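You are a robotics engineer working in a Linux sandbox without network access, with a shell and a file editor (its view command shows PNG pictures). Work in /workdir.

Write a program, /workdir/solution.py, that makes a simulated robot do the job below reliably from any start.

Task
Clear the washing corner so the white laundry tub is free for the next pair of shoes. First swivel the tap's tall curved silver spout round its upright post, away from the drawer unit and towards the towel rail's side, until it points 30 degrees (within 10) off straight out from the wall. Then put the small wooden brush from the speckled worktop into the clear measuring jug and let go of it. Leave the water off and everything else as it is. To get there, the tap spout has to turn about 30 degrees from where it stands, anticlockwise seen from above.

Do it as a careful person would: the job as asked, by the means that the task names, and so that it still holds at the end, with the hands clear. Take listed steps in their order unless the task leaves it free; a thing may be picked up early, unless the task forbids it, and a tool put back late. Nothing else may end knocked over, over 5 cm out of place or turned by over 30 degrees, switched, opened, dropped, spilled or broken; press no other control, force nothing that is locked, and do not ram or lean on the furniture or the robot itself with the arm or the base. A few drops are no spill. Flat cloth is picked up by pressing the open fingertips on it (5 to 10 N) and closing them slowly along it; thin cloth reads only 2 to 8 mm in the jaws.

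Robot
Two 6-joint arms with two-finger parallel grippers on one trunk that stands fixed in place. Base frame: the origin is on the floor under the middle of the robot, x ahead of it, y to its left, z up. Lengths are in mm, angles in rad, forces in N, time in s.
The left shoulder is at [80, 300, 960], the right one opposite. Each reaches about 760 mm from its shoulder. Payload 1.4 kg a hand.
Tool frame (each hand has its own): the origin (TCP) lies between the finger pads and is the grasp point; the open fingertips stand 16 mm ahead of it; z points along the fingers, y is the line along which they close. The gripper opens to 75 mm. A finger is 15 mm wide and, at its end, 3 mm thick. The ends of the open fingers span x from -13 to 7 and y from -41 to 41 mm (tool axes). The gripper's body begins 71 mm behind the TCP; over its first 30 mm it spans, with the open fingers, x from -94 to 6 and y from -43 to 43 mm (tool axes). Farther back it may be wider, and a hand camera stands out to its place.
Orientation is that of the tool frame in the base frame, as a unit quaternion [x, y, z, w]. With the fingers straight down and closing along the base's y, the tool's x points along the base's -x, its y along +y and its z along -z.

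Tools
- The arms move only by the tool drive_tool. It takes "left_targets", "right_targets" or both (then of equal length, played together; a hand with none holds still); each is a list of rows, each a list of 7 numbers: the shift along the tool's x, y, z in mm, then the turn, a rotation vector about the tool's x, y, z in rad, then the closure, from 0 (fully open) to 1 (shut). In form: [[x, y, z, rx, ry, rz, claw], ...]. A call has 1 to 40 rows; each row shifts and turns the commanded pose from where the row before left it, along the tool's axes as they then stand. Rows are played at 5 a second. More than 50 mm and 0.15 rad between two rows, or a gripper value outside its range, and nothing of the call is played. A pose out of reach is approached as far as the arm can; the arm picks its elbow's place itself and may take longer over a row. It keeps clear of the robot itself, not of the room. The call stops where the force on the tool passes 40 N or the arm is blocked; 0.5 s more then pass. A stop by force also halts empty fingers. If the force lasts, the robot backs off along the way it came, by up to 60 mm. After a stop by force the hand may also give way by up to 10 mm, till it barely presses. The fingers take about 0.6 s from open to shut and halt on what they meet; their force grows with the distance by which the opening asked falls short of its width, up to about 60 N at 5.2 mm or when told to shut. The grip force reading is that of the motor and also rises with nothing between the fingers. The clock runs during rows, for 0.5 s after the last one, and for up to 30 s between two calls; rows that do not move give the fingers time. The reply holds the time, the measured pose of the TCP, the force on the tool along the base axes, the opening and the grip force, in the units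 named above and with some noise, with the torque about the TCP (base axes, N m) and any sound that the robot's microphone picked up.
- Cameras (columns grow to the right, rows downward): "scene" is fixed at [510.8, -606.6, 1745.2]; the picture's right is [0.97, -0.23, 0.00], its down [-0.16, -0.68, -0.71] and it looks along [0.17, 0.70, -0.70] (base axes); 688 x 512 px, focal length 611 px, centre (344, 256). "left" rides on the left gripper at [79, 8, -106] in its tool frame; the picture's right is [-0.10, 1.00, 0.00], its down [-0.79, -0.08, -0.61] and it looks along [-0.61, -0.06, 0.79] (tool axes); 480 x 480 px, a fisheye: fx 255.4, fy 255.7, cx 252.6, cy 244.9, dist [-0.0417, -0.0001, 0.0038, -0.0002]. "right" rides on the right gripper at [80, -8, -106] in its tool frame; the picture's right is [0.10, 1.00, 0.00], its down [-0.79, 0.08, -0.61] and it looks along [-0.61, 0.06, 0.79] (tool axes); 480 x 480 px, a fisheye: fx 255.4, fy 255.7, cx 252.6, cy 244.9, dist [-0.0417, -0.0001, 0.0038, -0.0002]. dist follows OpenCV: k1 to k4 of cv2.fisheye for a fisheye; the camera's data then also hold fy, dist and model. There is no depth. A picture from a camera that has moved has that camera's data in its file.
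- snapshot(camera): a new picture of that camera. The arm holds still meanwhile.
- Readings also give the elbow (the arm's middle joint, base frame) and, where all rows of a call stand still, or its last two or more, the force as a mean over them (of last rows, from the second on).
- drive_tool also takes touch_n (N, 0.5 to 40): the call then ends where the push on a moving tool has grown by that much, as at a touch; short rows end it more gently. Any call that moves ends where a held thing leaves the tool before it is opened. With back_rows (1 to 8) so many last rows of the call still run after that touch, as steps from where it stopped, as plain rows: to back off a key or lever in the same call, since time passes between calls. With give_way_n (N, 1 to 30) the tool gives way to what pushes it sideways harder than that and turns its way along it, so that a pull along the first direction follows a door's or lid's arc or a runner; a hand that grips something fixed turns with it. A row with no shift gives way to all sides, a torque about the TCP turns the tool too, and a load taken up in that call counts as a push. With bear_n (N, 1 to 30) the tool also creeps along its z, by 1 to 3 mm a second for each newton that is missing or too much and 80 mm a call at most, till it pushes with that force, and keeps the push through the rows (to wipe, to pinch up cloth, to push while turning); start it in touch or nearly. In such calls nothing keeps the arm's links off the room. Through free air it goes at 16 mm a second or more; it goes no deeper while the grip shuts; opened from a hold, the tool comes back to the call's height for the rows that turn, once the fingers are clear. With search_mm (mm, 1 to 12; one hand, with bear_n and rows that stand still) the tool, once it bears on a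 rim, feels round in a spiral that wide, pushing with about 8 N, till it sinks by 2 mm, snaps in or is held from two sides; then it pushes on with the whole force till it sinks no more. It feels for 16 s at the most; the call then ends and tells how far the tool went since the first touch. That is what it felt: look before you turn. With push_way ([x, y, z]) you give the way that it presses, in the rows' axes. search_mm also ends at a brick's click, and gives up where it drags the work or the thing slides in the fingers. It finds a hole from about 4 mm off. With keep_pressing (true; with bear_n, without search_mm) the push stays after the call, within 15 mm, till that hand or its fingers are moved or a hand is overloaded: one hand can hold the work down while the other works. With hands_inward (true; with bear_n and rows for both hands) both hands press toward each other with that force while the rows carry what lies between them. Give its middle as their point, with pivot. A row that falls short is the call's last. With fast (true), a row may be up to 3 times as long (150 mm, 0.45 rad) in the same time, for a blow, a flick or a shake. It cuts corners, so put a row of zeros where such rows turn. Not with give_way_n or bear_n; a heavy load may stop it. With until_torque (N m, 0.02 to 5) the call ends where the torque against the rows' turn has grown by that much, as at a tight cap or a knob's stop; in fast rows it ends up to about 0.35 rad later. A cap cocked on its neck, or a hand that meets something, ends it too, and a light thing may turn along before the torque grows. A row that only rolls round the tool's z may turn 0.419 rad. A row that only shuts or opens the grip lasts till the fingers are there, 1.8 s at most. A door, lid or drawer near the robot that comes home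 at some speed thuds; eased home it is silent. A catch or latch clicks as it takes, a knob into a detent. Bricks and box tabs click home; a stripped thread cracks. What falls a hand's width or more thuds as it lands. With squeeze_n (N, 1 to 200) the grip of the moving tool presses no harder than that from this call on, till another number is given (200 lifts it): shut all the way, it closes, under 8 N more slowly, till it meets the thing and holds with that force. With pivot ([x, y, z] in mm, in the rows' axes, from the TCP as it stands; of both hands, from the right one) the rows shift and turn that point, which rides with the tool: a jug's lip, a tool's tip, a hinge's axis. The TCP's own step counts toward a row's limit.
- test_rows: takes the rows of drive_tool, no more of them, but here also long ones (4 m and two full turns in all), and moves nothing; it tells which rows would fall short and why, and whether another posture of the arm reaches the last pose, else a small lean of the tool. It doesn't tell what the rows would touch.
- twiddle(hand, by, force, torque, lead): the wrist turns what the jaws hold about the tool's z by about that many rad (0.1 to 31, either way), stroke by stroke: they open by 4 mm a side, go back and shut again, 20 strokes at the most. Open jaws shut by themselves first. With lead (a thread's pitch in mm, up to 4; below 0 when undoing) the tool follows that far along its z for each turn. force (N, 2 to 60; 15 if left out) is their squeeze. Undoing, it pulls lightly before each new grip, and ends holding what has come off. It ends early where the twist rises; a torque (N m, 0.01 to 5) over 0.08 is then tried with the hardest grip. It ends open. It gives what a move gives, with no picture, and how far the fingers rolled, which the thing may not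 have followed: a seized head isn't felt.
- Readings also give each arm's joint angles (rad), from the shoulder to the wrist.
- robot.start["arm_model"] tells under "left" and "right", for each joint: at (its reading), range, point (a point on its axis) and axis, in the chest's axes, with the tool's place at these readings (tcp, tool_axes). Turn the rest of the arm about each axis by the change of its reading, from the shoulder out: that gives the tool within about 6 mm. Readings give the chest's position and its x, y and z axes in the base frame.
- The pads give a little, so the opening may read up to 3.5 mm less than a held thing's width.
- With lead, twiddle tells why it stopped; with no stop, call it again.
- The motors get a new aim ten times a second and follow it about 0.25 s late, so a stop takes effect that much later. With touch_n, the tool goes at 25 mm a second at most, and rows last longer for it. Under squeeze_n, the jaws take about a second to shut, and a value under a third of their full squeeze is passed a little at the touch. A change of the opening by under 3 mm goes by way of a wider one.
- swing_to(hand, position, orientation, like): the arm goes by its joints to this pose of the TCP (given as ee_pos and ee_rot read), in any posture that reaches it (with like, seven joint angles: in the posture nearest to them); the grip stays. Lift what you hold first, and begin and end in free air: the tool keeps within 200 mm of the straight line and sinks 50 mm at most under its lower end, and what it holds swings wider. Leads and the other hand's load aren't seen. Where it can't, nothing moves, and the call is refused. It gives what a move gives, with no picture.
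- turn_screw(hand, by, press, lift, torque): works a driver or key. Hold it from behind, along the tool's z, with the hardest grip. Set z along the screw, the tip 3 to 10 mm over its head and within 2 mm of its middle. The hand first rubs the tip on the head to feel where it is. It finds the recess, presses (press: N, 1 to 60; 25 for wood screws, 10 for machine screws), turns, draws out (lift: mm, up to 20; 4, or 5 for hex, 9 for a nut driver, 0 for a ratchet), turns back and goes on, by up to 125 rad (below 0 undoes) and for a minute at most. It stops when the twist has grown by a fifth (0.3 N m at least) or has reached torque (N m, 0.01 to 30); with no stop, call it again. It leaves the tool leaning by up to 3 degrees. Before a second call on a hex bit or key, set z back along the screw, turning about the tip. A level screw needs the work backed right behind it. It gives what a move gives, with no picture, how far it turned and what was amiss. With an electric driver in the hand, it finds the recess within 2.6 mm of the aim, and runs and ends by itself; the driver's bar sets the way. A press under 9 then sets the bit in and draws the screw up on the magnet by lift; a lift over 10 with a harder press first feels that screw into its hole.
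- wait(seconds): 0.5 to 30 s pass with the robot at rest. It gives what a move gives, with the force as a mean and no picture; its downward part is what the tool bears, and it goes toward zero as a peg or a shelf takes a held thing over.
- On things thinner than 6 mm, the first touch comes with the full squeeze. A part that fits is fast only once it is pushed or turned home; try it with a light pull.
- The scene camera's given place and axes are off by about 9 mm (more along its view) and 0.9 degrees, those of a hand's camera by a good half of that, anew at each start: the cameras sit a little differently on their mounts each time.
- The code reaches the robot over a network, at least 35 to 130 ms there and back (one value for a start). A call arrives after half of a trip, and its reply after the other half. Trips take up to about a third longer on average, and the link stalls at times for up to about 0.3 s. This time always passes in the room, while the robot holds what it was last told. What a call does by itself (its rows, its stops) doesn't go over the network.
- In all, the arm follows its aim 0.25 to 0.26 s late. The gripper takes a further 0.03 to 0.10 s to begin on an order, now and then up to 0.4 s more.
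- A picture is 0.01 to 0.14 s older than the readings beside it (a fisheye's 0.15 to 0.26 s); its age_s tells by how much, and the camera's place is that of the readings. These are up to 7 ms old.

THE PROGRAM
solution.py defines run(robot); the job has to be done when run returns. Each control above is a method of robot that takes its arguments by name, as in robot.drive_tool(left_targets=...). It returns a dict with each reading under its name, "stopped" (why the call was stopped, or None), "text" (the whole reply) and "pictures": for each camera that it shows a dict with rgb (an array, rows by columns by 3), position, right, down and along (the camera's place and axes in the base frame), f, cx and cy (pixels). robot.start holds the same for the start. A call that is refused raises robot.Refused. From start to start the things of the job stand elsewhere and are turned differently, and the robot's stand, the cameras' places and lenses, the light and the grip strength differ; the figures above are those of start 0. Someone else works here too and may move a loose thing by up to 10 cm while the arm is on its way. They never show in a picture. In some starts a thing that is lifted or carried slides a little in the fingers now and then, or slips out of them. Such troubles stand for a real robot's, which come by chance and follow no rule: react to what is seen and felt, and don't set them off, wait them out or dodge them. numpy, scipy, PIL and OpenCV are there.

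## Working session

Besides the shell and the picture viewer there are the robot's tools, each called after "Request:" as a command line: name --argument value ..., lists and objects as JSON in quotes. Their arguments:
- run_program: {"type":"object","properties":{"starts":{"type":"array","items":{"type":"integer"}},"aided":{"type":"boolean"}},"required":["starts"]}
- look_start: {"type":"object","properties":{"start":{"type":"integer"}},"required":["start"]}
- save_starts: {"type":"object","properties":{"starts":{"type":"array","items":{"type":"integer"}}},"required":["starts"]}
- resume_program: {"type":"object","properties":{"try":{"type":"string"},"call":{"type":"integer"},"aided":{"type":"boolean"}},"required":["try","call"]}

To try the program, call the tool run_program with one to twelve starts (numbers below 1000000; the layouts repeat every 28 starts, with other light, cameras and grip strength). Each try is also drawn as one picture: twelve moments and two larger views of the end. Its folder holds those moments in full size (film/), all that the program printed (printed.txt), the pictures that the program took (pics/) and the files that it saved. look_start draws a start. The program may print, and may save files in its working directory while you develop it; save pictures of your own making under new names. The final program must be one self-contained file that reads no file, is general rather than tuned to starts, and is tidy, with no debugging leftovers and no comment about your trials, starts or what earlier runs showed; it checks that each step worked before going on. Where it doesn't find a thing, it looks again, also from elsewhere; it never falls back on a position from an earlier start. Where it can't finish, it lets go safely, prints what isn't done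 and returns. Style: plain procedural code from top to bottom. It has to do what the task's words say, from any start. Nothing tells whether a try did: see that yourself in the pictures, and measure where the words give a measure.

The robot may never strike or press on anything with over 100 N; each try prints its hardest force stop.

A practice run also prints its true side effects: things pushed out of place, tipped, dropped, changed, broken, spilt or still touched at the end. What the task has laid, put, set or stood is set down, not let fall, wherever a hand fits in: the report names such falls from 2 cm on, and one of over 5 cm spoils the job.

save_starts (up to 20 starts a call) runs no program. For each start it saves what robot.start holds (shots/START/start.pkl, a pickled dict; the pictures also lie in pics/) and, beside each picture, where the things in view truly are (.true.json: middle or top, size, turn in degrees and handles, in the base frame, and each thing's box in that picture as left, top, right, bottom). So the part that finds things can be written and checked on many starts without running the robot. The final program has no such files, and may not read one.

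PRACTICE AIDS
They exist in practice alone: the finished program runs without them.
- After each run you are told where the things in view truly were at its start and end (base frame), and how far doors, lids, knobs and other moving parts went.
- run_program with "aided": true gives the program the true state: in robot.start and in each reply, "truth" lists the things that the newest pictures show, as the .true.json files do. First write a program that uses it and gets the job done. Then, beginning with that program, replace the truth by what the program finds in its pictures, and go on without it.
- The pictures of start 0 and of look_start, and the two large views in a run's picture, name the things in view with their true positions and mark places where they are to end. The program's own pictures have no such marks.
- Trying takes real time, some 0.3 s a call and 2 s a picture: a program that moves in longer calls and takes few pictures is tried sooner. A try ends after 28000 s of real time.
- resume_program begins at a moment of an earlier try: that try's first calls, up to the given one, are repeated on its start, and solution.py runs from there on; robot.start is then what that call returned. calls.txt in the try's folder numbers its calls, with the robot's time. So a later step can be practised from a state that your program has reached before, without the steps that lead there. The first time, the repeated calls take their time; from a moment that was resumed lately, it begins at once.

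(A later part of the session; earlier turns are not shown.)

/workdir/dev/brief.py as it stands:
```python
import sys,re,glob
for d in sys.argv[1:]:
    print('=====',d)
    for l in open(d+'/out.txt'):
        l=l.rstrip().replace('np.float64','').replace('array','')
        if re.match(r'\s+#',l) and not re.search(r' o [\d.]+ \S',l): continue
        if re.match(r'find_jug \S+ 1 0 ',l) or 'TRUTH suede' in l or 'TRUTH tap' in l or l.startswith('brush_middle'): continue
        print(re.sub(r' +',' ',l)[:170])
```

```bash
cd /workdir; python3 dev/brief.py runs/009_start2 | sed -n '9,58p'
```

```text
mount_shift 0.0s [10.9 -3. 5.8]
find_lying_brush 0.4s [519. 69.4 886.1] -0 up 1.0 err (([-1. , -0.6, 1.1]), (-0.3))
find_jug 0.4s 3 250 [587.9 183. 869.2] 10.1 err [-0.7 0.4 -0.8]
find_handle 0.0s 24 22.0
map_worktop 0.1s 464 15 869.2
find_jug 0.1s 1 24 [591.9 200. 867.2] 4.6 err [ 3.3 17.4 -2.8]
find_lying_brush 0.4s [519. 69.4 886. ] -0 up 1.0 err (([-1. , -0.6, 1. ]), (-0.3))
plan_pinch 0.9s [504.1 69.5 885.8] z [ 67. -0. -74.] x [-74. 0. -67.] False
find_lying_brush 0.1s [518.8 71.4 887.2] -1 up 1.0 err (([-1.2, 1.4, 2.2]), (-1.2))
find_jug 0.1s 1 130 [472.9 309. 868.2] 6.4 err [-115.7 126.4 -1.8]
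plan_pinch 0.8s [503.9 71.7 887.2] z [ 67. -1. -74.] x [-74. 2. -67.] False
find_lying_brush 0.2s [521.2 72.5 885.6] -0 up 1.0 err (([1.2, 2.5, 0.6]), (-0.1))
check_grip 0.1s [-14.3 0. 10.3] t -40 world err [4.1 1.3 2. ] offs [ 0.3 -0. -0. -0.5 -0.4 0.3]
plan_set_down 1.1s [534.9 331.8 887.9] z [ 19. -62. -76.] x [-22. 73. -65.]
find_jug 0.4s 3 250 [587.9 182. 870.2] 10.1 err [-0.7 -0.6 0.2]
find_handle 0.0s 24 22.0
map_worktop 0.1s 464 13 869.2
find_jug 0.1s 1 24 [588.9 185. 870.2] 5.1 err [0.3 2.4 0.2]
find_lying_brush 0.3s [540.7 317.8 882.6] -74 up 1.0 err (([ 1.7, -0.2, -2.4]), (-2.2))
plan_pinch 0.1s [530.7 353.3 881.2] z [ 10. -36. -93.] x [ 25. -89. 37.] True
find_lying_brush 0.1s [540.1 314.7 889.9] -72 up 1.0 err (([ 1.1, -3.3, 4.9]), (-0.4))
find_jug 0.1s 1 130 [586.9 191. 866.2] 7.0 err [-1.7 8.4 -3.8]
plan_pinch 0.1s [529. 349.8 889.3] z [ 11. -36. -93.] x [ 28. -88. 37.] True
find_lying_brush 0.1s [540.1 314.8 888. ] -72 up 1.0 err (([ 1.1, -3.2, 3. ]), (-0.4))
check_grip 0.1s [32.1 -0.6 13.6] t 19 world err [ 1.5 -1.6 2.7] offs [ 0.2 -0. -0. -0.6 -0.3 0.2]
check_grip 0.1s [32.1 -0.5 14.3] t 16 world err [ 2. -0.7 -2.5] offs [ 0.2 -0. -0. -0.6 -0.3 0.2]
find_jug 0.1s 1 130 [590.9 180. 869.2] 7.6 err [ 2.3 -2.6 -0.8]
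find_jug 0.1s 1 24 [588.9 187. 870.2] 4.8 err [0.3 4.4 0.2]
plan_lowering 2.2s [608.5 176. 968.2] z [ 63. -14. -77.] x [-75. 17. -64.] from 1120.0 fall 13.0
check_grip 0.1s [29.8 -0.8 20.6] t 4 world err [ 8.6 -3.1 -2.7] offs [ 0.1 -0. -0. -0.6 -0.3 0.1]
check_grip 0.1s [32. -0.5 14.5] t 16 world err [ 2.7 0.7 -2.9] offs [ 0.2 -0. -0. -0.6 -0.3 0.2]
find_jug 0.1s 1 130 [591.9 181. 868.2] 7.1 err [ 3.3 -1.6 -1.8]
find_jug 0.1s 1 24 [589.9 193. 868.2] 4.3 err [ 1.3 10.4 -1.8]
plan_lowering 2.4s [609.5 177.1 967.2] z [ 63. -14. -77.] x [-75. 17. -64.] from 1119.0 fall 13.0
check_grip 0.1s [29.5 -0.9 20.4] t 3 world err [ 9.5 -1.2 -2.3] offs [ 0.1 -0. -0. -0.5 -0.3 0.1]
check_grip 0.1s [31.8 -0.5 14.2] t 15 world err [ 2.2 0.9 -2.4] offs [ 0. -0. -0. -0.5 -0.3 0. ]
find_jug 0.1s 1 130 [589.9 182. 870.2] 7.5 err [ 1.3 -0.6 0.2]
find_jug 0.1s 1 24 [588.9 193. 869.2] 6.9 err [ 0.3 10.4 -0.8]
plan_lowering 2.3s [607.5 178.1 969.2] z [ 63. -14. -77.] x [-75. 17. -64.] from 1121.0 fall 14.0
check_grip 0.1s [29.6 -0.8 21. ] t 4 world err [10. 0.3 -1.9] offs [ 0.1 -0. -0. -0.5 -0.3 0.1]
check_grip 0.1s [32.1 -0.5 14.7] t 17 world err [ 2.4 1.1 -2.6] offs [ 0.1 -0. -0. -0.5 -0.3 0.1]
find_jug 0.1s 1 130 [600.9 173. 874.2] 6.5 err [12.3 -9.6 4.2]
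find_jug 0.1s 1 24 [591.9 203. 864.2] 3.8 err [ 3.3 20.4 -5.8]
plan_lowering 2.4s [618.4 168.9 973.2] z [ 63. -15. -77.] x [-75. 17. -64.] from 1125.0 fall 13.0
check_grip 0.1s [28.3 -0.7 21.8] t -2 world err [10.1 -2.8 -1.6] offs [ 0.1 -0. -0. -0.5 -0.4 0.1]
plan_set_down 1.4s [525. 336. 911.8] z [ -2. 3. -100.] x [ 52. -85. -4.]
find_jug 0.4s 3 250 [586.9 183. 870.2] 10.0 err [-1.7 0.4 0.2]
find_handle 0.0s 24 22.0
map_worktop 0.1s 464 15 869.2
find_jug 0.1s 1 24 [588.9 191. 872.2] 6.4 err [0.3 8.4 2.2]
```

```bash
cd /workdir; grep -n -B14 -A6 "TRUTH measuring jug \[7[1-9]" runs/009_start7/out.txt | grep -v snapshot | cut -c1-150 | head -24; grep -n -B3 "t -14 world\|t 22 world\|t 27 world" runs/009_start7/out.txt | grep snapshot | head -3;  grep -B2 "t 4 world\|1 130 .472\|1 24 .591.9 200" runs/009_start2/out.txt | grep snapshot | head -3; grep -B4 "brush has been moved" runs/009_start18/out.txt | cut -c1-150| head -10
```

```text
287-   #141 272.4 l 11 [ 682.   33. 1080.] F [19. -8. 12.] o 32.9 
288-      TRUTH suede brush [679.0, 27.0, 1027.0] 137.0 90 None
290-check_grip 0.1s [16.1 -1.6 19.9] t -6 world err [13.2 -0.1 26.5] offs [-0.1 -0.1 -0.1 -1.7  0.7  2.5]
291-   #143 275.6 l 11 [ 568.   83. 1092.] F [ 9. -4.  8.] o 32.9 
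292-      TRUTH suede brush [554.0, 84.0, 1061.0] 156.0 69 None
294-check_grip 0.1s [32.8 -0.  15.4] t 17 world err [ 2.2  3.  -3.2] offs [-0.1 -0.1 -0.1 -1.7  0.7  2.6]
295-find_jug 0.1s 1 130 [685.8  28.9 867.3] 13.6 err [-1.7  1.5 -2.7]
297-find_jug 0.1s 1 24 [687.8  32.9 866.3] 16.9 err [ 0.3  5.5 -3.7]
298-plan_lowering 2.7s [ 696.8   24.1 1010.3] z [ 85. -37. -37.] x [-34.  15. -93.] from 1119.0 fall 52.0
299-   #146 281.7 l 11 [ 679.   33. 1057.] F [18. -8. 12.] o 32.9 
300-      TRUTH suede brush [677.0, 29.0, 1024.0] 158.0 89 None
301:      TRUTH measuring jug [753.0, 12.0, 942.0] 55.0 0 None
303-check_grip 0.1s [34.2 -0.1 17.2] t 23 world err [ 3.   2.5 -5. ] offs [-0.1 -0.1 -0.1 -1.7  0.7  2.5]
305-find_jug 0.1s 1 130 [747.8   5.9 865.3] 14.3 err [ 3.1  5.7 -4.7]
306-find_jug 0.0s 1 0 [696.8  41.9 867.3] 2.4 err [-47.9  41.7  -2.7]
307->> The jug has been moved.
73-   #41 snapshot {'camera': 'left'}
79-   #44 snapshot {'camera': 'left'}
87-   #47 snapshot {'camera': 'left'}
   #29 snapshot {'camera': 'right'}
   #33 snapshot {'camera': 'right'}
   #72 snapshot {'camera': 'left'}
plan_pinch 0.1s [530.4 335.4 883.6] z [  9. -36. -93.] x [ 22. -90.  37.] True
   #59 102.7 l 7 [530. 332. 896.] F [5. 2. 0.] o 60.1 
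   #60 snapshot {'camera': 'left'}
find_lying_brush 0.1s [538.7 302.4 893.9] -76 up 1.0 err (array([-3.3,  6.4,  8.9]), np.float64(0.2))
>> The brush has been moved.
--
plan_pinch 0.1s [530.3 335.5 883.6] z [  9. -36. -93.] x [ 22. -90.  37.] True
   #74 128.3 l 7 [528. 332. 895.] F [6. 2. 0.] o 59.7 
   #75 snapshot {'camera': 'left'}
find_lying_brush 0.1s [538.2 302.  893.8] -76 up 1.0 err (array([-3.8,  6. ,  8.8]), np.float64(-0.1))
```

```bash
cd /workdir; wc -l dev/main.py; ls runs
```

```text
969 dev/main.py
003_start0
004_start31
005_start0
006_start31
006_start32
007_start10
007_start13
007_start18
007_start19
007_start2
007_start35
008_start0
009_start10
009_start18
009_start2
009_start7
```

```bash
cd /workdir; sed -n 1,330p dev/main.py
```

```text
"""Swivel the tap's spout, then put the brush into the measuring jug.

The right hand pushes the spout round and then watches the jug from the side.
The left hand takes the brush by one end and lowers it upright into the jug.
Lengths are in mm. Poses are 4 x 4 matrices, in the base frame unless named otherwise.
"""
import cv2
import numpy as np
from scipy.ndimage import distance_transform_edt, map_coordinates
from scipy.optimize import least_squares
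from scipy.spatial.transform import Rotation

UP = np.array([0.0, 0.0, 1.0])

# The spout. Heights count from the foot of its post, angles from straight out of the wall.
SPOUT_GOAL = np.radians(30)
SPOUT_SPAN, SPOUT_TUBE, SPOUT_BEND, SPOUT_MOUTH = 190, 11.5, 172, 123
# The jug: radii of foot and rim, height, and how far its handle stands out and up.
JUG_FOOT, JUG_RIM, JUG_HEIGHT, HANDLE_OUT, HANDLE_TOP = 48.5, 59.5, 145, 100, 132
# The brush's corners about its middle, x along it and z towards the bristles.
BRUSH = np.array([[x * i, y * j, z] for i in (-1, 1) for j in (-1, 1) for x, y, z in (
    (49.1, 8.9, -16.2), (37.9, 16.1, -16.2), (20.7, 17, -16.2), (0, 17, -16.2), (37.4, 12.5, 13.6),
    (49.1, 8.9, 2.6), (37.9, 16.1, 2.6), (20.7, 17, 2.6), (0, 17, 2.6), (12, 12.5, 13.6))])
# The gripper: the point between the fingertips (tool frame), its openings and its squeeze in N.
FINGERTIPS = np.array([6.0, 0.0, 14.0])
WIDE, PICK_OPENING, RELEASE_OPENING, SQUEEZE = 75, 60, 48, 30
# How far each joint stays from its limits when a move is planned, and when it is played (rad).
PLAN_MARGIN = np.array([0.06, 0.06, 0.25, 0.07, 0.06, 0.06])
PLAY_MARGIN = 0.025


# ---------------------------------------------------------------- geometry

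def turn(vector):
    return Rotation.from_rotvec(vector).as_matrix()


def euler(axes, *degrees):
    angles = np.stack(np.broadcast_arrays(*degrees), -1)
    return Rotation.from_euler(axes, angles, degrees=True).as_matrix()


def pose(rotation, position):
    frame = np.zeros(np.broadcast_shapes(np.shape(rotation)[:-2], np.shape(position)[:-1]) + (4, 4))
    frame[..., :3, :3], frame[..., :3, 3], frame[..., 3, 3] = rotation, position, 1
    return frame


def shifted(frame, by):
    return pose(frame[..., :3, :3], frame[..., :3, 3] + by)


def place(frame, points):
    return points @ np.swapaxes(frame[..., :3, :3], -1, -2) + frame[..., None, :3, 3]


def between(first, last, share):
    """The pose that share of the way from one pose to another."""
    twist = Rotation.from_matrix(last[..., :3, :3] @ np.swapaxes(first[..., :3, :3], -1, -2)).as_rotvec()
    return pose(turn(share * twist) @ first[..., :3, :3], (1 - share) * first[..., :3, 3] + share * last[..., :3, 3])


def level(angle):
    """The level unit vector at this angle from the base's x."""
    return np.stack([np.cos(angle), np.sin(angle), np.zeros_like(angle)], -1)


def bearing(vector):
    return np.arctan2(vector[..., 1], vector[..., 0])


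def facing(position, heading, lean):
    """The tool pose whose fingers lean from straight down towards a heading (both in degrees)."""
    return pose(euler('ZY', heading, 180 - lean), position)


def combinations(*values):
    return np.stack(np.meshgrid(*values, indexing='ij'), -1).reshape(-1, len(values)).astype(float)


def steps(half, step):
    return step * np.arange(-(half // step), half // step + 1)


def finger_points(opening):
    """Points on the finger of the tool's +y side."""
    return np.array([[x, y, 16 - 74 * back] for back in np.linspace(0, 1, 10)
                     for x in (7, -2 - 92 * back) for y in (opening / 2, opening / 2 + 3 + 20 * back)])


def hand_points(opening):
    """Points on the fingers, the gripper's body and the camera, in the tool frame."""
    finger = finger_points(opening)
    body = combinations([7, -44, -94], steps(45, 15), [-60, -75, -90, -130, -170])
    camera = combinations([35, 64, 94], [-22, 0, 22], [-92, -125])
    return np.concatenate([finger, finger * [1, -1, 1], body, camera])


# ---------------------------------------------------------------- the arms

def read_pose(reply, name):
    return pose(Rotation.from_quat(reply[name + '_ee_rot']).as_matrix(), reply[name + '_ee_pos'])


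def make_hand(start, name):
    """All that is known of one arm: its model, its aim (joint angles) and its calibration."""
    model = start['arm_model'][name]
    joints = [i for i, (low, high) in enumerate(model['range']) if high > low]
    chest = np.array(start['chest position'])
    axes = np.array(model['axis'])[joints]
    mount = np.linalg.inv(read_pose(start, name)) @ given_camera(start['pictures'][name])
    hand = {'name': name, 'rest': np.array(model['at'])[joints], 'limits': np.array(model['range'])[joints],
            'points': np.array(model['point'])[joints] + chest,
            'axes': axes / np.linalg.norm(axes, axis=1)[:, None],
            'tool': pose(Rotation.from_matrix(np.transpose(model['tool_axes'])).as_matrix(),
                         model['tcp'] + chest),
            'mount': mount, 'mount shift': None, 'offsets': np.zeros(6), 'sightings': [],
            'claw': 0.0, 'grip': None, 'reply': start}
    hand['aim'] = hand['rest'].copy()
    note_picture(hand, start['pictures'][name])
    return hand


def forward(hand, angles):
    """For rows of joint angles: the tool poses as they read, and each joint's place and axis."""
    frame = np.tile(np.eye(4), (len(angles), 1, 1))
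    points, axes = [], []
    for point, axis, change in zip(hand['points'], hand['axes'], (angles - hand['rest']).T):
        points.append(frame[:, :3, :3] @ point + frame[:, :3, 3])
        axes.append(frame[:, :3, :3] @ axis)
        rotation = turn(change[:, None] * axis)
        frame = frame @ pose(rotation, point - rotation @ point)
    return frame @ hand['tool'], np.stack(points, 1), np.stack(axes, 1)


def truly(hand, frame, axes):
    """The tool pose with the turn that the joints' offsets add to its reading."""
    return pose(turn(hand['offsets'] @ axes) @ frame[..., :3, :3], frame[..., :3, 3])


def tool_poses(hand, angles):
    frames, _, axes = forward(hand, np.atleast_2d(angles))
    return truly(hand, frames, axes)


def tool_pose(hand):
    """Where the tool has got to."""
    return truly(hand, read_pose(hand['reply'], hand['name']), forward(hand, hand['aim'][None])[2][0])


def solve(hand, targets, margin=PLAN_MARGIN):
    """Joint angles for these tool poses, and which of them are reached."""
    targets = targets.reshape(-1, 4, 4)
    angles = np.tile(hand['rest'], (len(targets), 1))
    for _ in range(40):
        frames, points, axes = forward(hand, angles)
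        frames = truly(hand, frames, axes)
        twist = Rotation.from_matrix(targets[:, :3, :3] @ frames[:, :3, :3].transpose(0, 2, 1)).as_rotvec()
        miss = np.concatenate([targets[:, :3, 3] - frames[:, :3, 3], 200 * twist], 1)
        if np.abs(miss).max() < 0.1:
            break
        slopes = np.concatenate([np.cross(axes, frames[:, None, :3, 3] - points), 200 * axes], 2)
        change = np.linalg.solve(slopes @ slopes.transpose(0, 2, 1) + 50 * np.eye(6),
                                 slopes @ miss[..., None])[..., 0]
        change /= np.maximum(1, np.abs(change).max(1, keepdims=True) / 0.4)
        angles = np.clip(angles + change, hand['limits'][:, 0] + margin, hand['limits'][:, 1] - margin)
    return angles, np.linalg.norm(miss, axis=1) < 0.7


def outward(hand, position):
    return bearing(position - hand['points'][0])


def leaned_to_reach(hand, target):
    """Joint angles for the pose, with the fingers leaned away from the shoulder as far as it takes."""
    axis = level(outward(hand, target[:3, 3]) - np.pi / 2)
    leans = turn(np.radians(np.arange(0, 100, 2))[:, None] * axis)
    angles, reached = solve(hand, pose(leans @ target[:3, :3], target[:3, 3]))
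    return angles[reached.argmax()]


def opening(hand):
    return hand['reply'][hand['name'] + '_opening']


def drive(robot, hand, path, **options):
    """Play a path of joint angles and come to rest. Tells whether it ran to its end."""
    name = hand['name']
    frames = forward(hand, np.array([hand['aim'], *path, path[-1]]))[0]
    moves = np.linalg.inv(frames[:-1]) @ frames[1:]
    rows = np.c_[moves[:, :3, 3], Rotation.from_matrix(moves[:, :3, :3]).as_rotvec(),
                 np.full(len(moves), hand['claw'])].tolist()
    for first in range(0, len(rows), 40):
        reply = hand['reply'] = robot.drive_tool(**{name + '_targets': rows[first:first + 40]}, **options)
        if reply['stopped'] or any('out of reach' in key for key in reply):
            print('The', name, 'hand stopped:', reply['stopped'] or 'out of reach')
            hand['aim'] = solve(hand, tool_pose(hand), 0)[0][0]
            return False
    hand['aim'] = path[-1]
    return True


def joint_path(hand, stops, step):
    """Straight lines in joint angles through the stops, cut into rows of about that many mm."""
    path = []
    for first, last in zip(stops, stops[1:]):
        frames = forward(hand, np.linspace(first, last, 11))[0]
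        moves = np.linalg.inv(frames[:-1]) @ frames[1:]
        longest = max(np.linalg.norm(moves[:, :3, 3], axis=1).max(),
                      300 * Rotation.from_matrix(moves[:, :3, :3]).magnitude().max())
        path += list(np.linspace(first, last, int(10 * longest / step) + 2)[1:])


def glide(robot, hand, angles):
    """Go to these joint angles through free air."""
    return drive(robot, hand, joint_path(hand, [hand['aim'], angles], 35))


def move(robot, hand, target, step=12):
    """Go to a nearby pose along a straight line."""
    start = tool_poses(hand, hand['aim'])[0]
    shares = np.linspace(0, 1, int(np.linalg.norm(target[:3, 3] - start[:3, 3]) / 25) + 2)[1:, None]
    stops = solve(hand, between(start, target, shares), PLAY_MARGIN)[0]
    return drive(robot, hand, joint_path(hand, [hand['aim'], *stops], step))


def lag(hand):
    """How far the tool rests behind its aim."""
    return tool_poses(hand, hand['aim'])[0, :3, 3] - tool_pose(hand)[:3, 3]


def approach(robot, hand, stages):
    """Go slowly through these poses, aiming each so as to make up for the lag after the one before."""
    for stage in stages:
        if np.abs(stage[:3, 3] - tool_pose(hand)[:3, 3]).max() > 1.5:
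            if not move(robot, hand, shifted(stage, np.clip(lag(hand), -15, 15)), 8):
                return False
    return True


def set_opening(robot, hand, width):
    """Open the jaws to that width, or with 0 close them on what lies between them."""
    hand['claw'], hand['grip'] = 1 - width / WIDE, None
    return drive(robot, hand, [hand['aim']] * 3, squeeze_n=SQUEEZE)


# ---------------------------------------------------------------- the hand cameras

def given_camera(picture):
    axes = np.transpose([picture['right'], picture['down'], picture['along']])
    return pose(Rotation.from_matrix(axes).as_matrix(), picture['position'])


def lens(view, angle):
    return 1 + np.polyval([*view['dist'][::-1], 0], angle ** 2)


def project(view, points):
    local = (points - view['camera'][:3, 3]) @ view['camera'][:3, :3]
    radius = np.hypot(local[..., :1], local[..., 1:2]) + 1e-9
    angle = np.minimum(np.arctan2(radius, local[..., 2:]), 1.7)
    return local[..., :2] / radius * angle * lens(view, angle) * [view['f'], view['fy']] + [view['cx'], view['cy']]


def rays(view, pixels):
    flat = (pixels - [view['cx'], view['cy']]) / [view['f'], view['fy']]
    radius = angle = np.linalg.norm(flat, axis=-1, keepdims=True) + 1e-9
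    for _ in range(8):
        angle = radius / lens(view, angle)
    return np.concatenate([flat / radius * np.sin(angle), np.cos(angle)], -1) @ view['camera'][:3, :3].T


def sample(view, image, points):
    """The image's values where these points show; nan outside it."""
    pixels = project(view, points)
    return map_coordinates(image, [pixels[..., 1], pixels[..., 0]], order=1, cval=np.nan)


def grown(mask, size):
    return cv2.dilate(mask.astype(np.uint8), np.ones((size, size), np.uint8)) > 0


def opened(mask, size):
    return cv2.morphologyEx(mask.astype(np.uint8), cv2.MORPH_OPEN, np.ones((size, size), np.uint8)) > 0


def locate_view(hand, view):
    """Give the view its calibrated camera pose, and mark what the hand and the lens's edge hide."""
    calibrated = hand['mount shift'] is not None
    view['tool'] = truly(hand, view['read'], view['axes'])
    view['camera'] = view['tool'] @ shifted(hand['mount'], hand['mount shift'] if calibrated else 0)
    hidden = np.zeros(view['rgb'].shape[:2], np.uint8)
    finger = finger_points(view['opening'])
    for part in (finger, finger * [1, -1, 1], combinations([10], steps(50, 25), [-58, -95, -150])):
        outline = cv2.convexHull(project(view, place(view['tool'], part)).astype(np.int32))
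        cv2.fillConvexPoly(hidden, outline, 1)
    black = cv2.blur(view['rgb'].max(2), (5, 5)) < 14
    rows, columns = np.indices(hidden.shape)
    black &= np.hypot(columns - view['cx'], rows - view['cy']) > 0.8 * view['f']
    black[[0, -1]] = black[:, [0, -1]] = True
    view['hidden'] = grown(hidden, 9 if calibrated else 31) | grown(black, 9)


def room_twist(view):
    """The turn that lines the picture's straight edges up with the room's axes, and its weight."""
    grey = cv2.cvtColor(view['rgb'], cv2.COLOR_RGB2GRAY)
    grey = np.clip(grey * (170 / np.percentile(grey, 70)), 0, 255).astype(np.uint8)
    lines = cv2.createLineSegmentDetector(cv2.LSD_REFINE_STD, 0.8, 0.6, 1.0).detect(grey)[0].reshape(-1, 2, 2)
    lengths = np.linalg.norm(lines[:, 0] - lines[:, 1], axis=1)
    middles = np.clip(lines.mean(1).astype(int), 0, len(grey) - 1)
    keep = (lengths > 14) & ~grown(view['hidden'], 5)[middles[:, 1], middles[:, 0]]
    ends, lengths = rays(view, lines[keep]), lengths[keep]
    normals, middles = np.cross(ends[:, 0], ends[:, 1]), ends.mean(1)
    normals /= np.linalg.norm(normals, axis=1)[:, None]
    spread = np.hypot(0.5 / lengths, 0.008)

    def slants(twist):
        axes = np.swapaxes(turn(twist), -1, -2)
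        return normals @ axes / np.sqrt(np.maximum(1 - (middles @ axes) ** 2, 0.05))

    twists = np.radians(combinations(*[steps(8, 1)] * 3))
    votes = np.exp(-0.5 * (np.abs(slants(twists)).min(2) / np.hypot(spread, 0.012)) ** 2) @ lengths
    twist = twists[(votes - 4000 * (twists ** 2).sum(1)).argmax()]
    for _ in range(8):
        nearest = np.arange(len(lengths)), np.abs(slants(twist)).argmin(1)
        miss = slants(twist)[nearest]
        slopes = np.stack([(slants(twist + 1e-4 * axis)[nearest] - miss) / 1e-4 for axis in np.eye(3)], 1)
        weights = 1 / (spread * (1 + (miss / spread / 1.5) ** 2)) ** 2
        normal = slopes.T @ (slopes * weights[:, None]) + 200 * np.eye(3)
```

```bash
cd /workdir; sed -n 330,660p dev/main.py
```

```text
        normal = slopes.T @ (slopes * weights[:, None]) + 200 * np.eye(3)
        twist = twist - np.linalg.solve(normal, slopes.T @ (weights * miss) + 200 * twist)
    return twist, np.linalg.inv(np.linalg.inv(normal) + np.radians(0.5) ** 2 * np.eye(3))


def note_picture(hand, picture):
    """Make a view of a picture, and learn from its straight edges how far the joints read off."""
    view = dict(picture, opening=opening(hand), axes=forward(hand, hand['aim'][None])[2][0],
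                read=given_camera(picture) @ np.linalg.inv(hand['mount']))
    locate_view(hand, view)
    twist, weight = room_twist(view)
    hand['sightings'].append((view['axes'], twist + hand['offsets'] @ view['axes'], weight))
    for _ in range(6):
        normal, total = np.diag(np.radians([0.7, 0.7, 0.7, 2.5, 2.5, 2.5]) ** -2), np.zeros(6)
        for axes, twist, weight in hand['sightings']:
            miss = twist - hand['offsets'] @ axes
            pull = axes @ weight / (1 + miss @ weight @ miss / 6)
            normal, total = normal + pull @ axes.T, total + pull @ twist
        hand['offsets'] = np.linalg.solve(normal, total)
    locate_view(hand, view)
    return view


def look(robot, hand):
    return note_picture(hand, robot.snapshot(camera=hand['name'])['pictures'][hand['name']])


def mount_shift(views):
    """How far the camera sits off its given place, from where the open fingertips show."""
    view = views[0]
    grey = np.max([cv2.cvtColor(other['rgb'], cv2.COLOR_RGB2GRAY) for other in views], 0)
    tips = []
    for side in (-39, 39):
        left, top = project(view, place(view['tool'], FINGERTIPS + [0, side, 0]))[0].astype(int) - 28
        patch = cv2.resize(grey[top:top + 64, left:left + 56], None, fx=4, fy=4, interpolation=cv2.INTER_CUBIC)
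        _, labels = cv2.connectedComponents((patch < np.percentile(patch, [4, 70]).mean()).astype(np.uint8))
        rows, columns = np.nonzero(labels == 1 + np.bincount(labels[-1], minlength=2)[1:].argmax())
        apex = np.array([columns[rows <= rows.min() + 6].mean(), rows.min()])
        tips.append([left, top] + (apex + 0.5) / 4 - 0.5)
    ways = rays(view, np.array(tips)) @ view['tool'][:3, :3]
    ranges = np.linalg.lstsq(np.c_[-ways[0], ways[1]], [0, 78, 0], rcond=None)[0]
    camera = (np.linalg.inv(view['tool']) @ view['camera'])[:3, 3]
    shift = FINGERTIPS - camera - ranges @ ways / 2
    return shift if np.linalg.norm(shift) < 22 else np.zeros(3)


def look_round(robot, hand, targets):
    """Views from these poses in free air. The first such round also calibrates the camera's place."""
    views = []
    for target in targets:
        glide(robot, hand, leaned_to_reach(hand, target))
        views.append(look(robot, hand))
    if hand['mount shift'] is None:
        hand['mount shift'] = mount_shift(views)
    for view in views:
        locate_view(hand, view)
    return views


def colours(view):
    """How green and how yellow each pixel is against the picture's own cast, and the smoothed picture."""
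    rgb = cv2.GaussianBlur(view['rgb'].astype(np.float32), (0, 0), 1.0) + 3
    red, green, blue = np.log(rgb).transpose(2, 0, 1)
    plain = (rgb.min(2) > 50) & (rgb.max(2) < 252)
    greenness, yellowness = green - red, (red + green) / 2 - blue
    return greenness - np.median(greenness[plain]), yellowness - np.median(yellowness[plain]), rgb, plain


# ---------------------------------------------------------------- the spout

def glitter(view):
    """The strong edges, in which chrome is rich and the wall is poor."""
    grey = cv2.GaussianBlur(view['rgb'].astype(np.float32).mean(2), (0, 0), 0.8)
    wall = cv2.medianBlur(grey.astype(np.uint8), 41) + 20.0
    edges = np.hypot(cv2.Sobel(grey, -1, 1, 0), cv2.Sobel(grey, -1, 0, 1)) / 8 / wall
    return np.where(view['hidden'], np.nan, np.clip((edges - 0.008) / 0.03, 0, 1))


def spout_match(view, edges, spouts, gap):
    """How well spouts (rows of the post's x, y, z and the angle) cover the edges."""
    bend, half = np.linspace(0, np.pi, 16), SPOUT_SPAN / 2
    out = np.r_[np.zeros(9), half - half * np.cos(bend), np.full(5, SPOUT_SPAN)]
    up = np.r_[np.linspace(10, SPOUT_BEND, 10)[:-1], SPOUT_BEND + half * np.sin(bend),
               np.linspace(SPOUT_BEND, SPOUT_MOUTH + 3, 6)[1:]]
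    line = spouts[:, None, :3] - out[:, None] * level(spouts[:, 3:]) + up[:, None] * UP
    across = np.cross(np.gradient(line, axis=1), line - view['camera'][:3, 3])
    across /= np.linalg.norm(across, axis=2, keepdims=True) + 1e-9
    score = 0
    for side in (-across, across):
        inside = sample(view, edges, line + side * (SPOUT_TUBE - 0.4 * gap))
        score = score + np.nan_to_num(inside - sample(view, edges, line + side * (SPOUT_TUBE + gap))).mean(1) / 2
    mouth = sample(view, edges, line[:, -1] + 0.4 * gap * UP) - sample(view, edges, line[:, -1] - (gap + 13) * UP)
    return score + 0.05 * np.nan_to_num(mouth)


def find_spout(views, guesses):
    """The spout that matches best, starting from the best of the guesses; None if none does."""
    edges = [glitter(view) for view in views]

    def best(spouts, gap):
        scores = np.mean([spout_match(view, image, spouts, gap) for view, image in zip(views, edges)], 0)
        return spouts[scores.argmax()], scores.max()

    spout, score = best(guesses, 16)
    nearby = combinations(*[steps(2, 1)] * 4) / [1, 1, 1, SPOUT_SPAN]
    for step, gap in ((8, 10), (8, 10), (4, 7), (4, 7), (2, 5), (2, 5), (1, 4)):
        spout, score = best(spout + step * nearby, gap)
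    return spout if score > 0.25 else None


def search_spout(robot, hand):
    """Look for the spout ahead of the arm, from two sides and if need be from two more."""
    x, y, z = hand['points'][1]
    guesses = combinations(x + np.arange(700, 1050, 25), y + steps(240, 15), z + steps(60, 30),
                           np.radians(np.arange(-30, 76, 15)))
    for places in (((520, 120, -15), (520, -150, 15)), ((560, -20, -5), (500, -230, 30))):
        views = look_round(robot, hand, [facing([x + ahead, y + aside, z + 130], heading, 80)
                                         for ahead, aside, heading in places])
        spout = find_spout(views, guesses)
        if spout is not None:
            return spout, views
    return None, []


def push_pose(hand, spout, angle, aside):
    """The tool pose with the nozzle, at that angle of the spout, between the open fingers."""
    nozzle = spout[:3] - SPOUT_SPAN * level(angle) + (SPOUT_MOUTH + 34) * UP
    heading = np.degrees(outward(hand, nozzle) - aside / np.linalg.norm((nozzle - hand['points'][0])[:2]))
    frame = facing(nozzle, heading, 108)
    targets = shifted(frame, -combinations([-3], [aside], np.arange(6, 60, 2)) @ frame[:3, :3].T)
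    return targets[solve(hand, targets, 0.08)[1].argmax()]


def push_spout(robot, hand, spout, views):
    """Straddle the nozzle and push it round to the goal with the side of one finger."""
    back = np.array([0, 0, -70])
    ready = push_pose(hand, spout, spout[3], 0) @ pose(np.eye(3), back)
    glide(robot, hand, leaned_to_reach(hand, ready))
    spout = find_spout(views + [look(robot, hand)], spout[None])
    if spout is None:
        return
    target = push_pose(hand, spout, spout[3], 0)
    aside = np.sign(SPOUT_GOAL - spout[3]) * (WIDE / 2 - SPOUT_TUBE - 2)
    if move(robot, hand, target):
        for share in (0, 0.35, 0.7, 0.9, 1, 1):
            target = push_pose(hand, spout, spout[3] + share * (SPOUT_GOAL - spout[3]), aside)
            trailing = np.clip(lag(hand) @ target[:3, 1], -20, 20)
            if not move(robot, hand, shifted(target, trailing * target[:3, 1]), 6):
                break
        target = tool_pose(hand) @ pose(np.eye(3), [0, 0.8 * aside, -10])
        move(robot, hand, target)
    move(robot, hand, target @ pose(np.eye(3), back), 20)


def swivel_spout(robot, hand):
    """Turn the spout till the pictures show it at the goal. Tells whether they do."""
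    for pushes in range(4):
        spout, views = search_spout(robot, hand)
        if spout is None:
            print('The spout is not to be seen.')
            return False
        miss = abs(np.degrees(spout[3] - SPOUT_GOAL))
        print(f'The spout stands at {np.degrees(spout[3]):.0f} degrees.')
        if miss < 5 or pushes == 3:
            return miss < 8
        push_spout(robot, hand, spout, views)


# ---------------------------------------------------------------- finding the jug

def jug_radius(height):
    return JUG_FOOT + (JUG_RIM - JUG_FOOT) * np.clip(height / JUG_HEIGHT, 0, 1)


def tint(view):
    """The faint green that the clear jug adds; nan where the picture is dark or coloured."""
    greenness, yellowness, rgb, _ = colours(view)
    spoilt = (rgb.min(2) < 45) | (rgb.max(2) > 256) | (np.abs(yellowness) > 0.12) | (greenness > 0.12)
    smooth = cv2.medianBlur(np.clip(128 + 1000 * greenness, 0, 255).astype(np.uint8), 5)
    return np.where(grown(opened(spoilt, 3), 7) | view['hidden'], np.nan, smooth - 128.0)


def jug_match(view, feet, gaps):
    """How much greener the picture is just inside the outlines of jugs on these feet than outside."""
    if 'tint' not in view:
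        view['tint'] = tint(view)
    way = view['camera'][:3, 3] - feet
    seen_radius = JUG_FOOT + (JUG_RIM - JUG_FOOT) * way[:, 2:] / JUG_HEIGHT
    side = np.arccos(np.clip(seen_radius / np.hypot(way[:, :1], way[:, 1:2]), 0, 1))
    share, one = np.linspace(0.05, 0.95, 12), np.ones(12)
    ways = level(bearing(way)[:, None] + np.concatenate(
        [side * one, -side * one, side * (2 * share - 1), side + 2 * (np.pi - side) * share], 1))
    heights = JUG_HEIGHT * np.r_[share, share, 0 * one, one][:, None]
    outline = feet[:, None] + jug_radius(heights) * ways + heights * UP
    out = ways + 0.7 * np.r_[0 * one, 0 * one, -one, one][:, None] * UP
    rises = [sample(view, view['tint'], outline - gap * out) - sample(view, view['tint'], outline + gap * out)
             for gap in gaps]
    return np.nan_to_num(np.clip(rises, -25, 25)).mean((0, 2))


def find_jug(views, near, reach):
    """The middle of the jug's foot, within reach of a place on the worktop, and how clearly it shows."""
    foot = near
    for half, step, rise, gaps in ((reach, 8, 0, (6, 12)), (12, 3, 6, (3, 5, 8)), (3, 1, 2, (2, 3, 4, 6))):
        feet = foot + combinations(steps(half, step), steps(half, step), steps(rise, step))
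        scores = np.mean([jug_match(view, feet, gaps) for view in views], 0)
        scores -= 0.005 * (feet[:, 2] - near[2]) ** 2
        foot = feet[scores.argmax()]
    return foot, scores.max()


def find_handle(views, foot):
    """The angle at which the jug's handle stands out: where an upright green ridge shows."""
    angles = np.radians(np.arange(0, 360, 4))
    bars = foot + (HANDLE_OUT - 7) * level(angles)[:, None] + np.linspace(40, 120, 9)[:, None] * UP
    votes = 0
    for view in views:
        aside = 16 * level(bearing(bars - view['camera'][:3, 3]) + np.pi / 2)
        middle, one, other = (sample(view, view['tint'], bars + by) for by in (0, aside, -aside))
        votes = votes + np.nan_to_num(np.clip(middle - np.maximum(one, other), -20, 20)).mean(1)
    return angles[votes.argmax()]


def watch_jug(robot, hand, room):
    """Bring the free hand's camera round to the jug's side and note where it sees the jug."""
    foot = room['jug']
    position = np.array([min(foot[0], 640), room['side'] - 200, foot[2] + 260])
    views = look_round(robot, hand, [facing(position, np.degrees(bearing(foot - position)), 45)])
    room['watched'] = find_jug(views, foot, 24)[0]


def jug_moved(robot, hand, room):
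    views = [look(robot, hand)]
    foot, score = find_jug(views, room['watched'], 130)
    moved = np.linalg.norm(foot - room['watched']) > 18 and score > 1.2 * find_jug(views, room['watched'], 0)[1]
    if moved:
        print('The jug has been moved.')
    return moved


# ---------------------------------------------------------------- finding the brush

def brush_patch(view):
    """The biggest warm-coloured patch of the picture, which also shows through the jug, or None."""
    greenness, yellowness, rgb, _ = colours(view)
    warmth = cv2.blur(np.where(rgb.min(2) > 12, yellowness - greenness, 0), (5, 5))
    warm = opened((warmth > 0.13) & (rgb.max(2) > 45), 5)
    count, labels = cv2.connectedComponents(warm.astype(np.uint8))
    weights = np.bincount(labels[warm], warmth[warm] - 0.1, count)
    return labels == weights.argmax() if weights.max() > 20 else None


def brush_outline(view):
    """Points on the part of the brush's outline that nothing hides, or None."""
    patch = brush_patch(view)
    if patch is None:
        return None
    greenness, yellowness, rgb, plain = colours(view)
    yellow = rgb[..., :2].mean(2)
    excess = yellow - np.median((yellow / rgb[..., 2])[plain]) * rgb[..., 2]
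    brown = (yellowness > 0.17) & (greenness < 0.05) & (excess > 0.09 * np.median(rgb[plain]))
    brown = opened(~opened(~brown, 3), 3)
    if (brown & patch).sum() < 100:
        return None
    _, labels = cv2.connectedComponents(brown.astype(np.uint8))
    pixels = np.argwhere(labels == np.bincount(labels[brown & patch]).argmax())[:, ::-1]
    rim = cv2.polylines(np.zeros(brown.shape, np.uint8), [cv2.convexHull(pixels.astype(np.int32))], True, 1)
    outline = np.argwhere((rim > 0) & ~view['hidden'])[:, ::-1]
    return outline[::max(1, len(outline) // 60)] if len(outline) > 30 else None


def outline_miss(view, outline, brush):
    """How far each point of the outline lies outside the picture of a brush in that pose (pixels)."""
    corners = project(view, place(brush, BRUSH))
    corners = corners[cv2.convexHull(corners.astype(np.float32), returnPoints=False)[:, 0]]
    edges = np.roll(corners, -1, 0) - corners
    normals = edges[:, ::-1] * [1, -1] / np.linalg.norm(edges, axis=1)[:, None]
    return (outline @ normals.T - (corners * normals).sum(1)).max(1) + 0.5


def fit_brush(sights, guess, axes, spread):
    """The brush's pose that fits the (view, outline) pairs best, and what misfit is left.

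    It may shift and turn from the guess along and about the axes by about spread (mm, degrees).
    """
    def changed(change):
        change = change * spread
        rotation = turn(axes @ np.radians(change[3:]))
        return pose(rotation @ guess[:3, :3], guess[:3, 3] + axes @ change[:3])

    def misses(change):
        return np.concatenate([outline_miss(view, outline, changed(change)) for view, outline in sights]
                              + [2 * change])

    fit = least_squares(misses, np.zeros(6), loss='soft_l1', max_nfev=40)
    return changed(fit.x), fit.cost / len(fit.fun)


def find_lying_brush(views, top, doubt):
    """The pose of the brush on a worktop of about that height, whichever side is up, or None."""
    sights = [(view, outline) for view, outline in zip(views, map(brush_outline, views)) if outline is not None]
    if not sights:
        return None
    view, outline = max(sights, key=lambda sight: len(sight[1]))
    ways = rays(view, outline)
    flat = view['camera'][:3, 3] + ways * (top + 16 - view['camera'][2, 3]) / ways[:, 2:]
    yaw = np.degrees(bearing(np.linalg.svd(flat - flat.mean(0))[2][0]))
    fits = [fit_brush(sights, pose(euler('ZX', yaw, roll), flat.mean(0)), np.eye(3), [40, 40, doubt, 1, 1, 40])
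            for roll in (0, 90, 180, 270)]
    return fits[np.argmin([misfit for _, misfit in fits] * np.array([0.7, 1, 1, 1]))][0]


def brush_middle(views):
    """Where the lines of sight to the brush meet, or None if fewer than two views show it."""
    sights = [(view['camera'][:3, 3], rays(view, np.argwhere(patch).mean(0)[::-1]))
              for view, patch in zip(views, map(brush_patch, views)) if patch is not None]
    if len(sights) < 2:
        return None
    across = [np.eye(3) - np.outer(way, way) for _, way in sights]
    return np.linalg.solve(sum(across), sum(plane @ eye for plane, (eye, _) in zip(across, sights)))


def check_grip(hand, view):
    """Measure anew how the brush sits in the jaws (tool frame). Tells whether it is still there."""
    outline = brush_outline(view)
    if not 20 < opening(hand) < 42 or outline is None:
        print('The brush is not in the jaws.')
        hand['grip'] = None
        return False
    brush = fit_brush([(view, outline)], view['tool'] @ hand['grip'], view['tool'][:3, :3], [12, 1.5, 8, 3, 12, 3])[0]
    hand['grip'] = np.linalg.inv(view['tool']) @ brush
```

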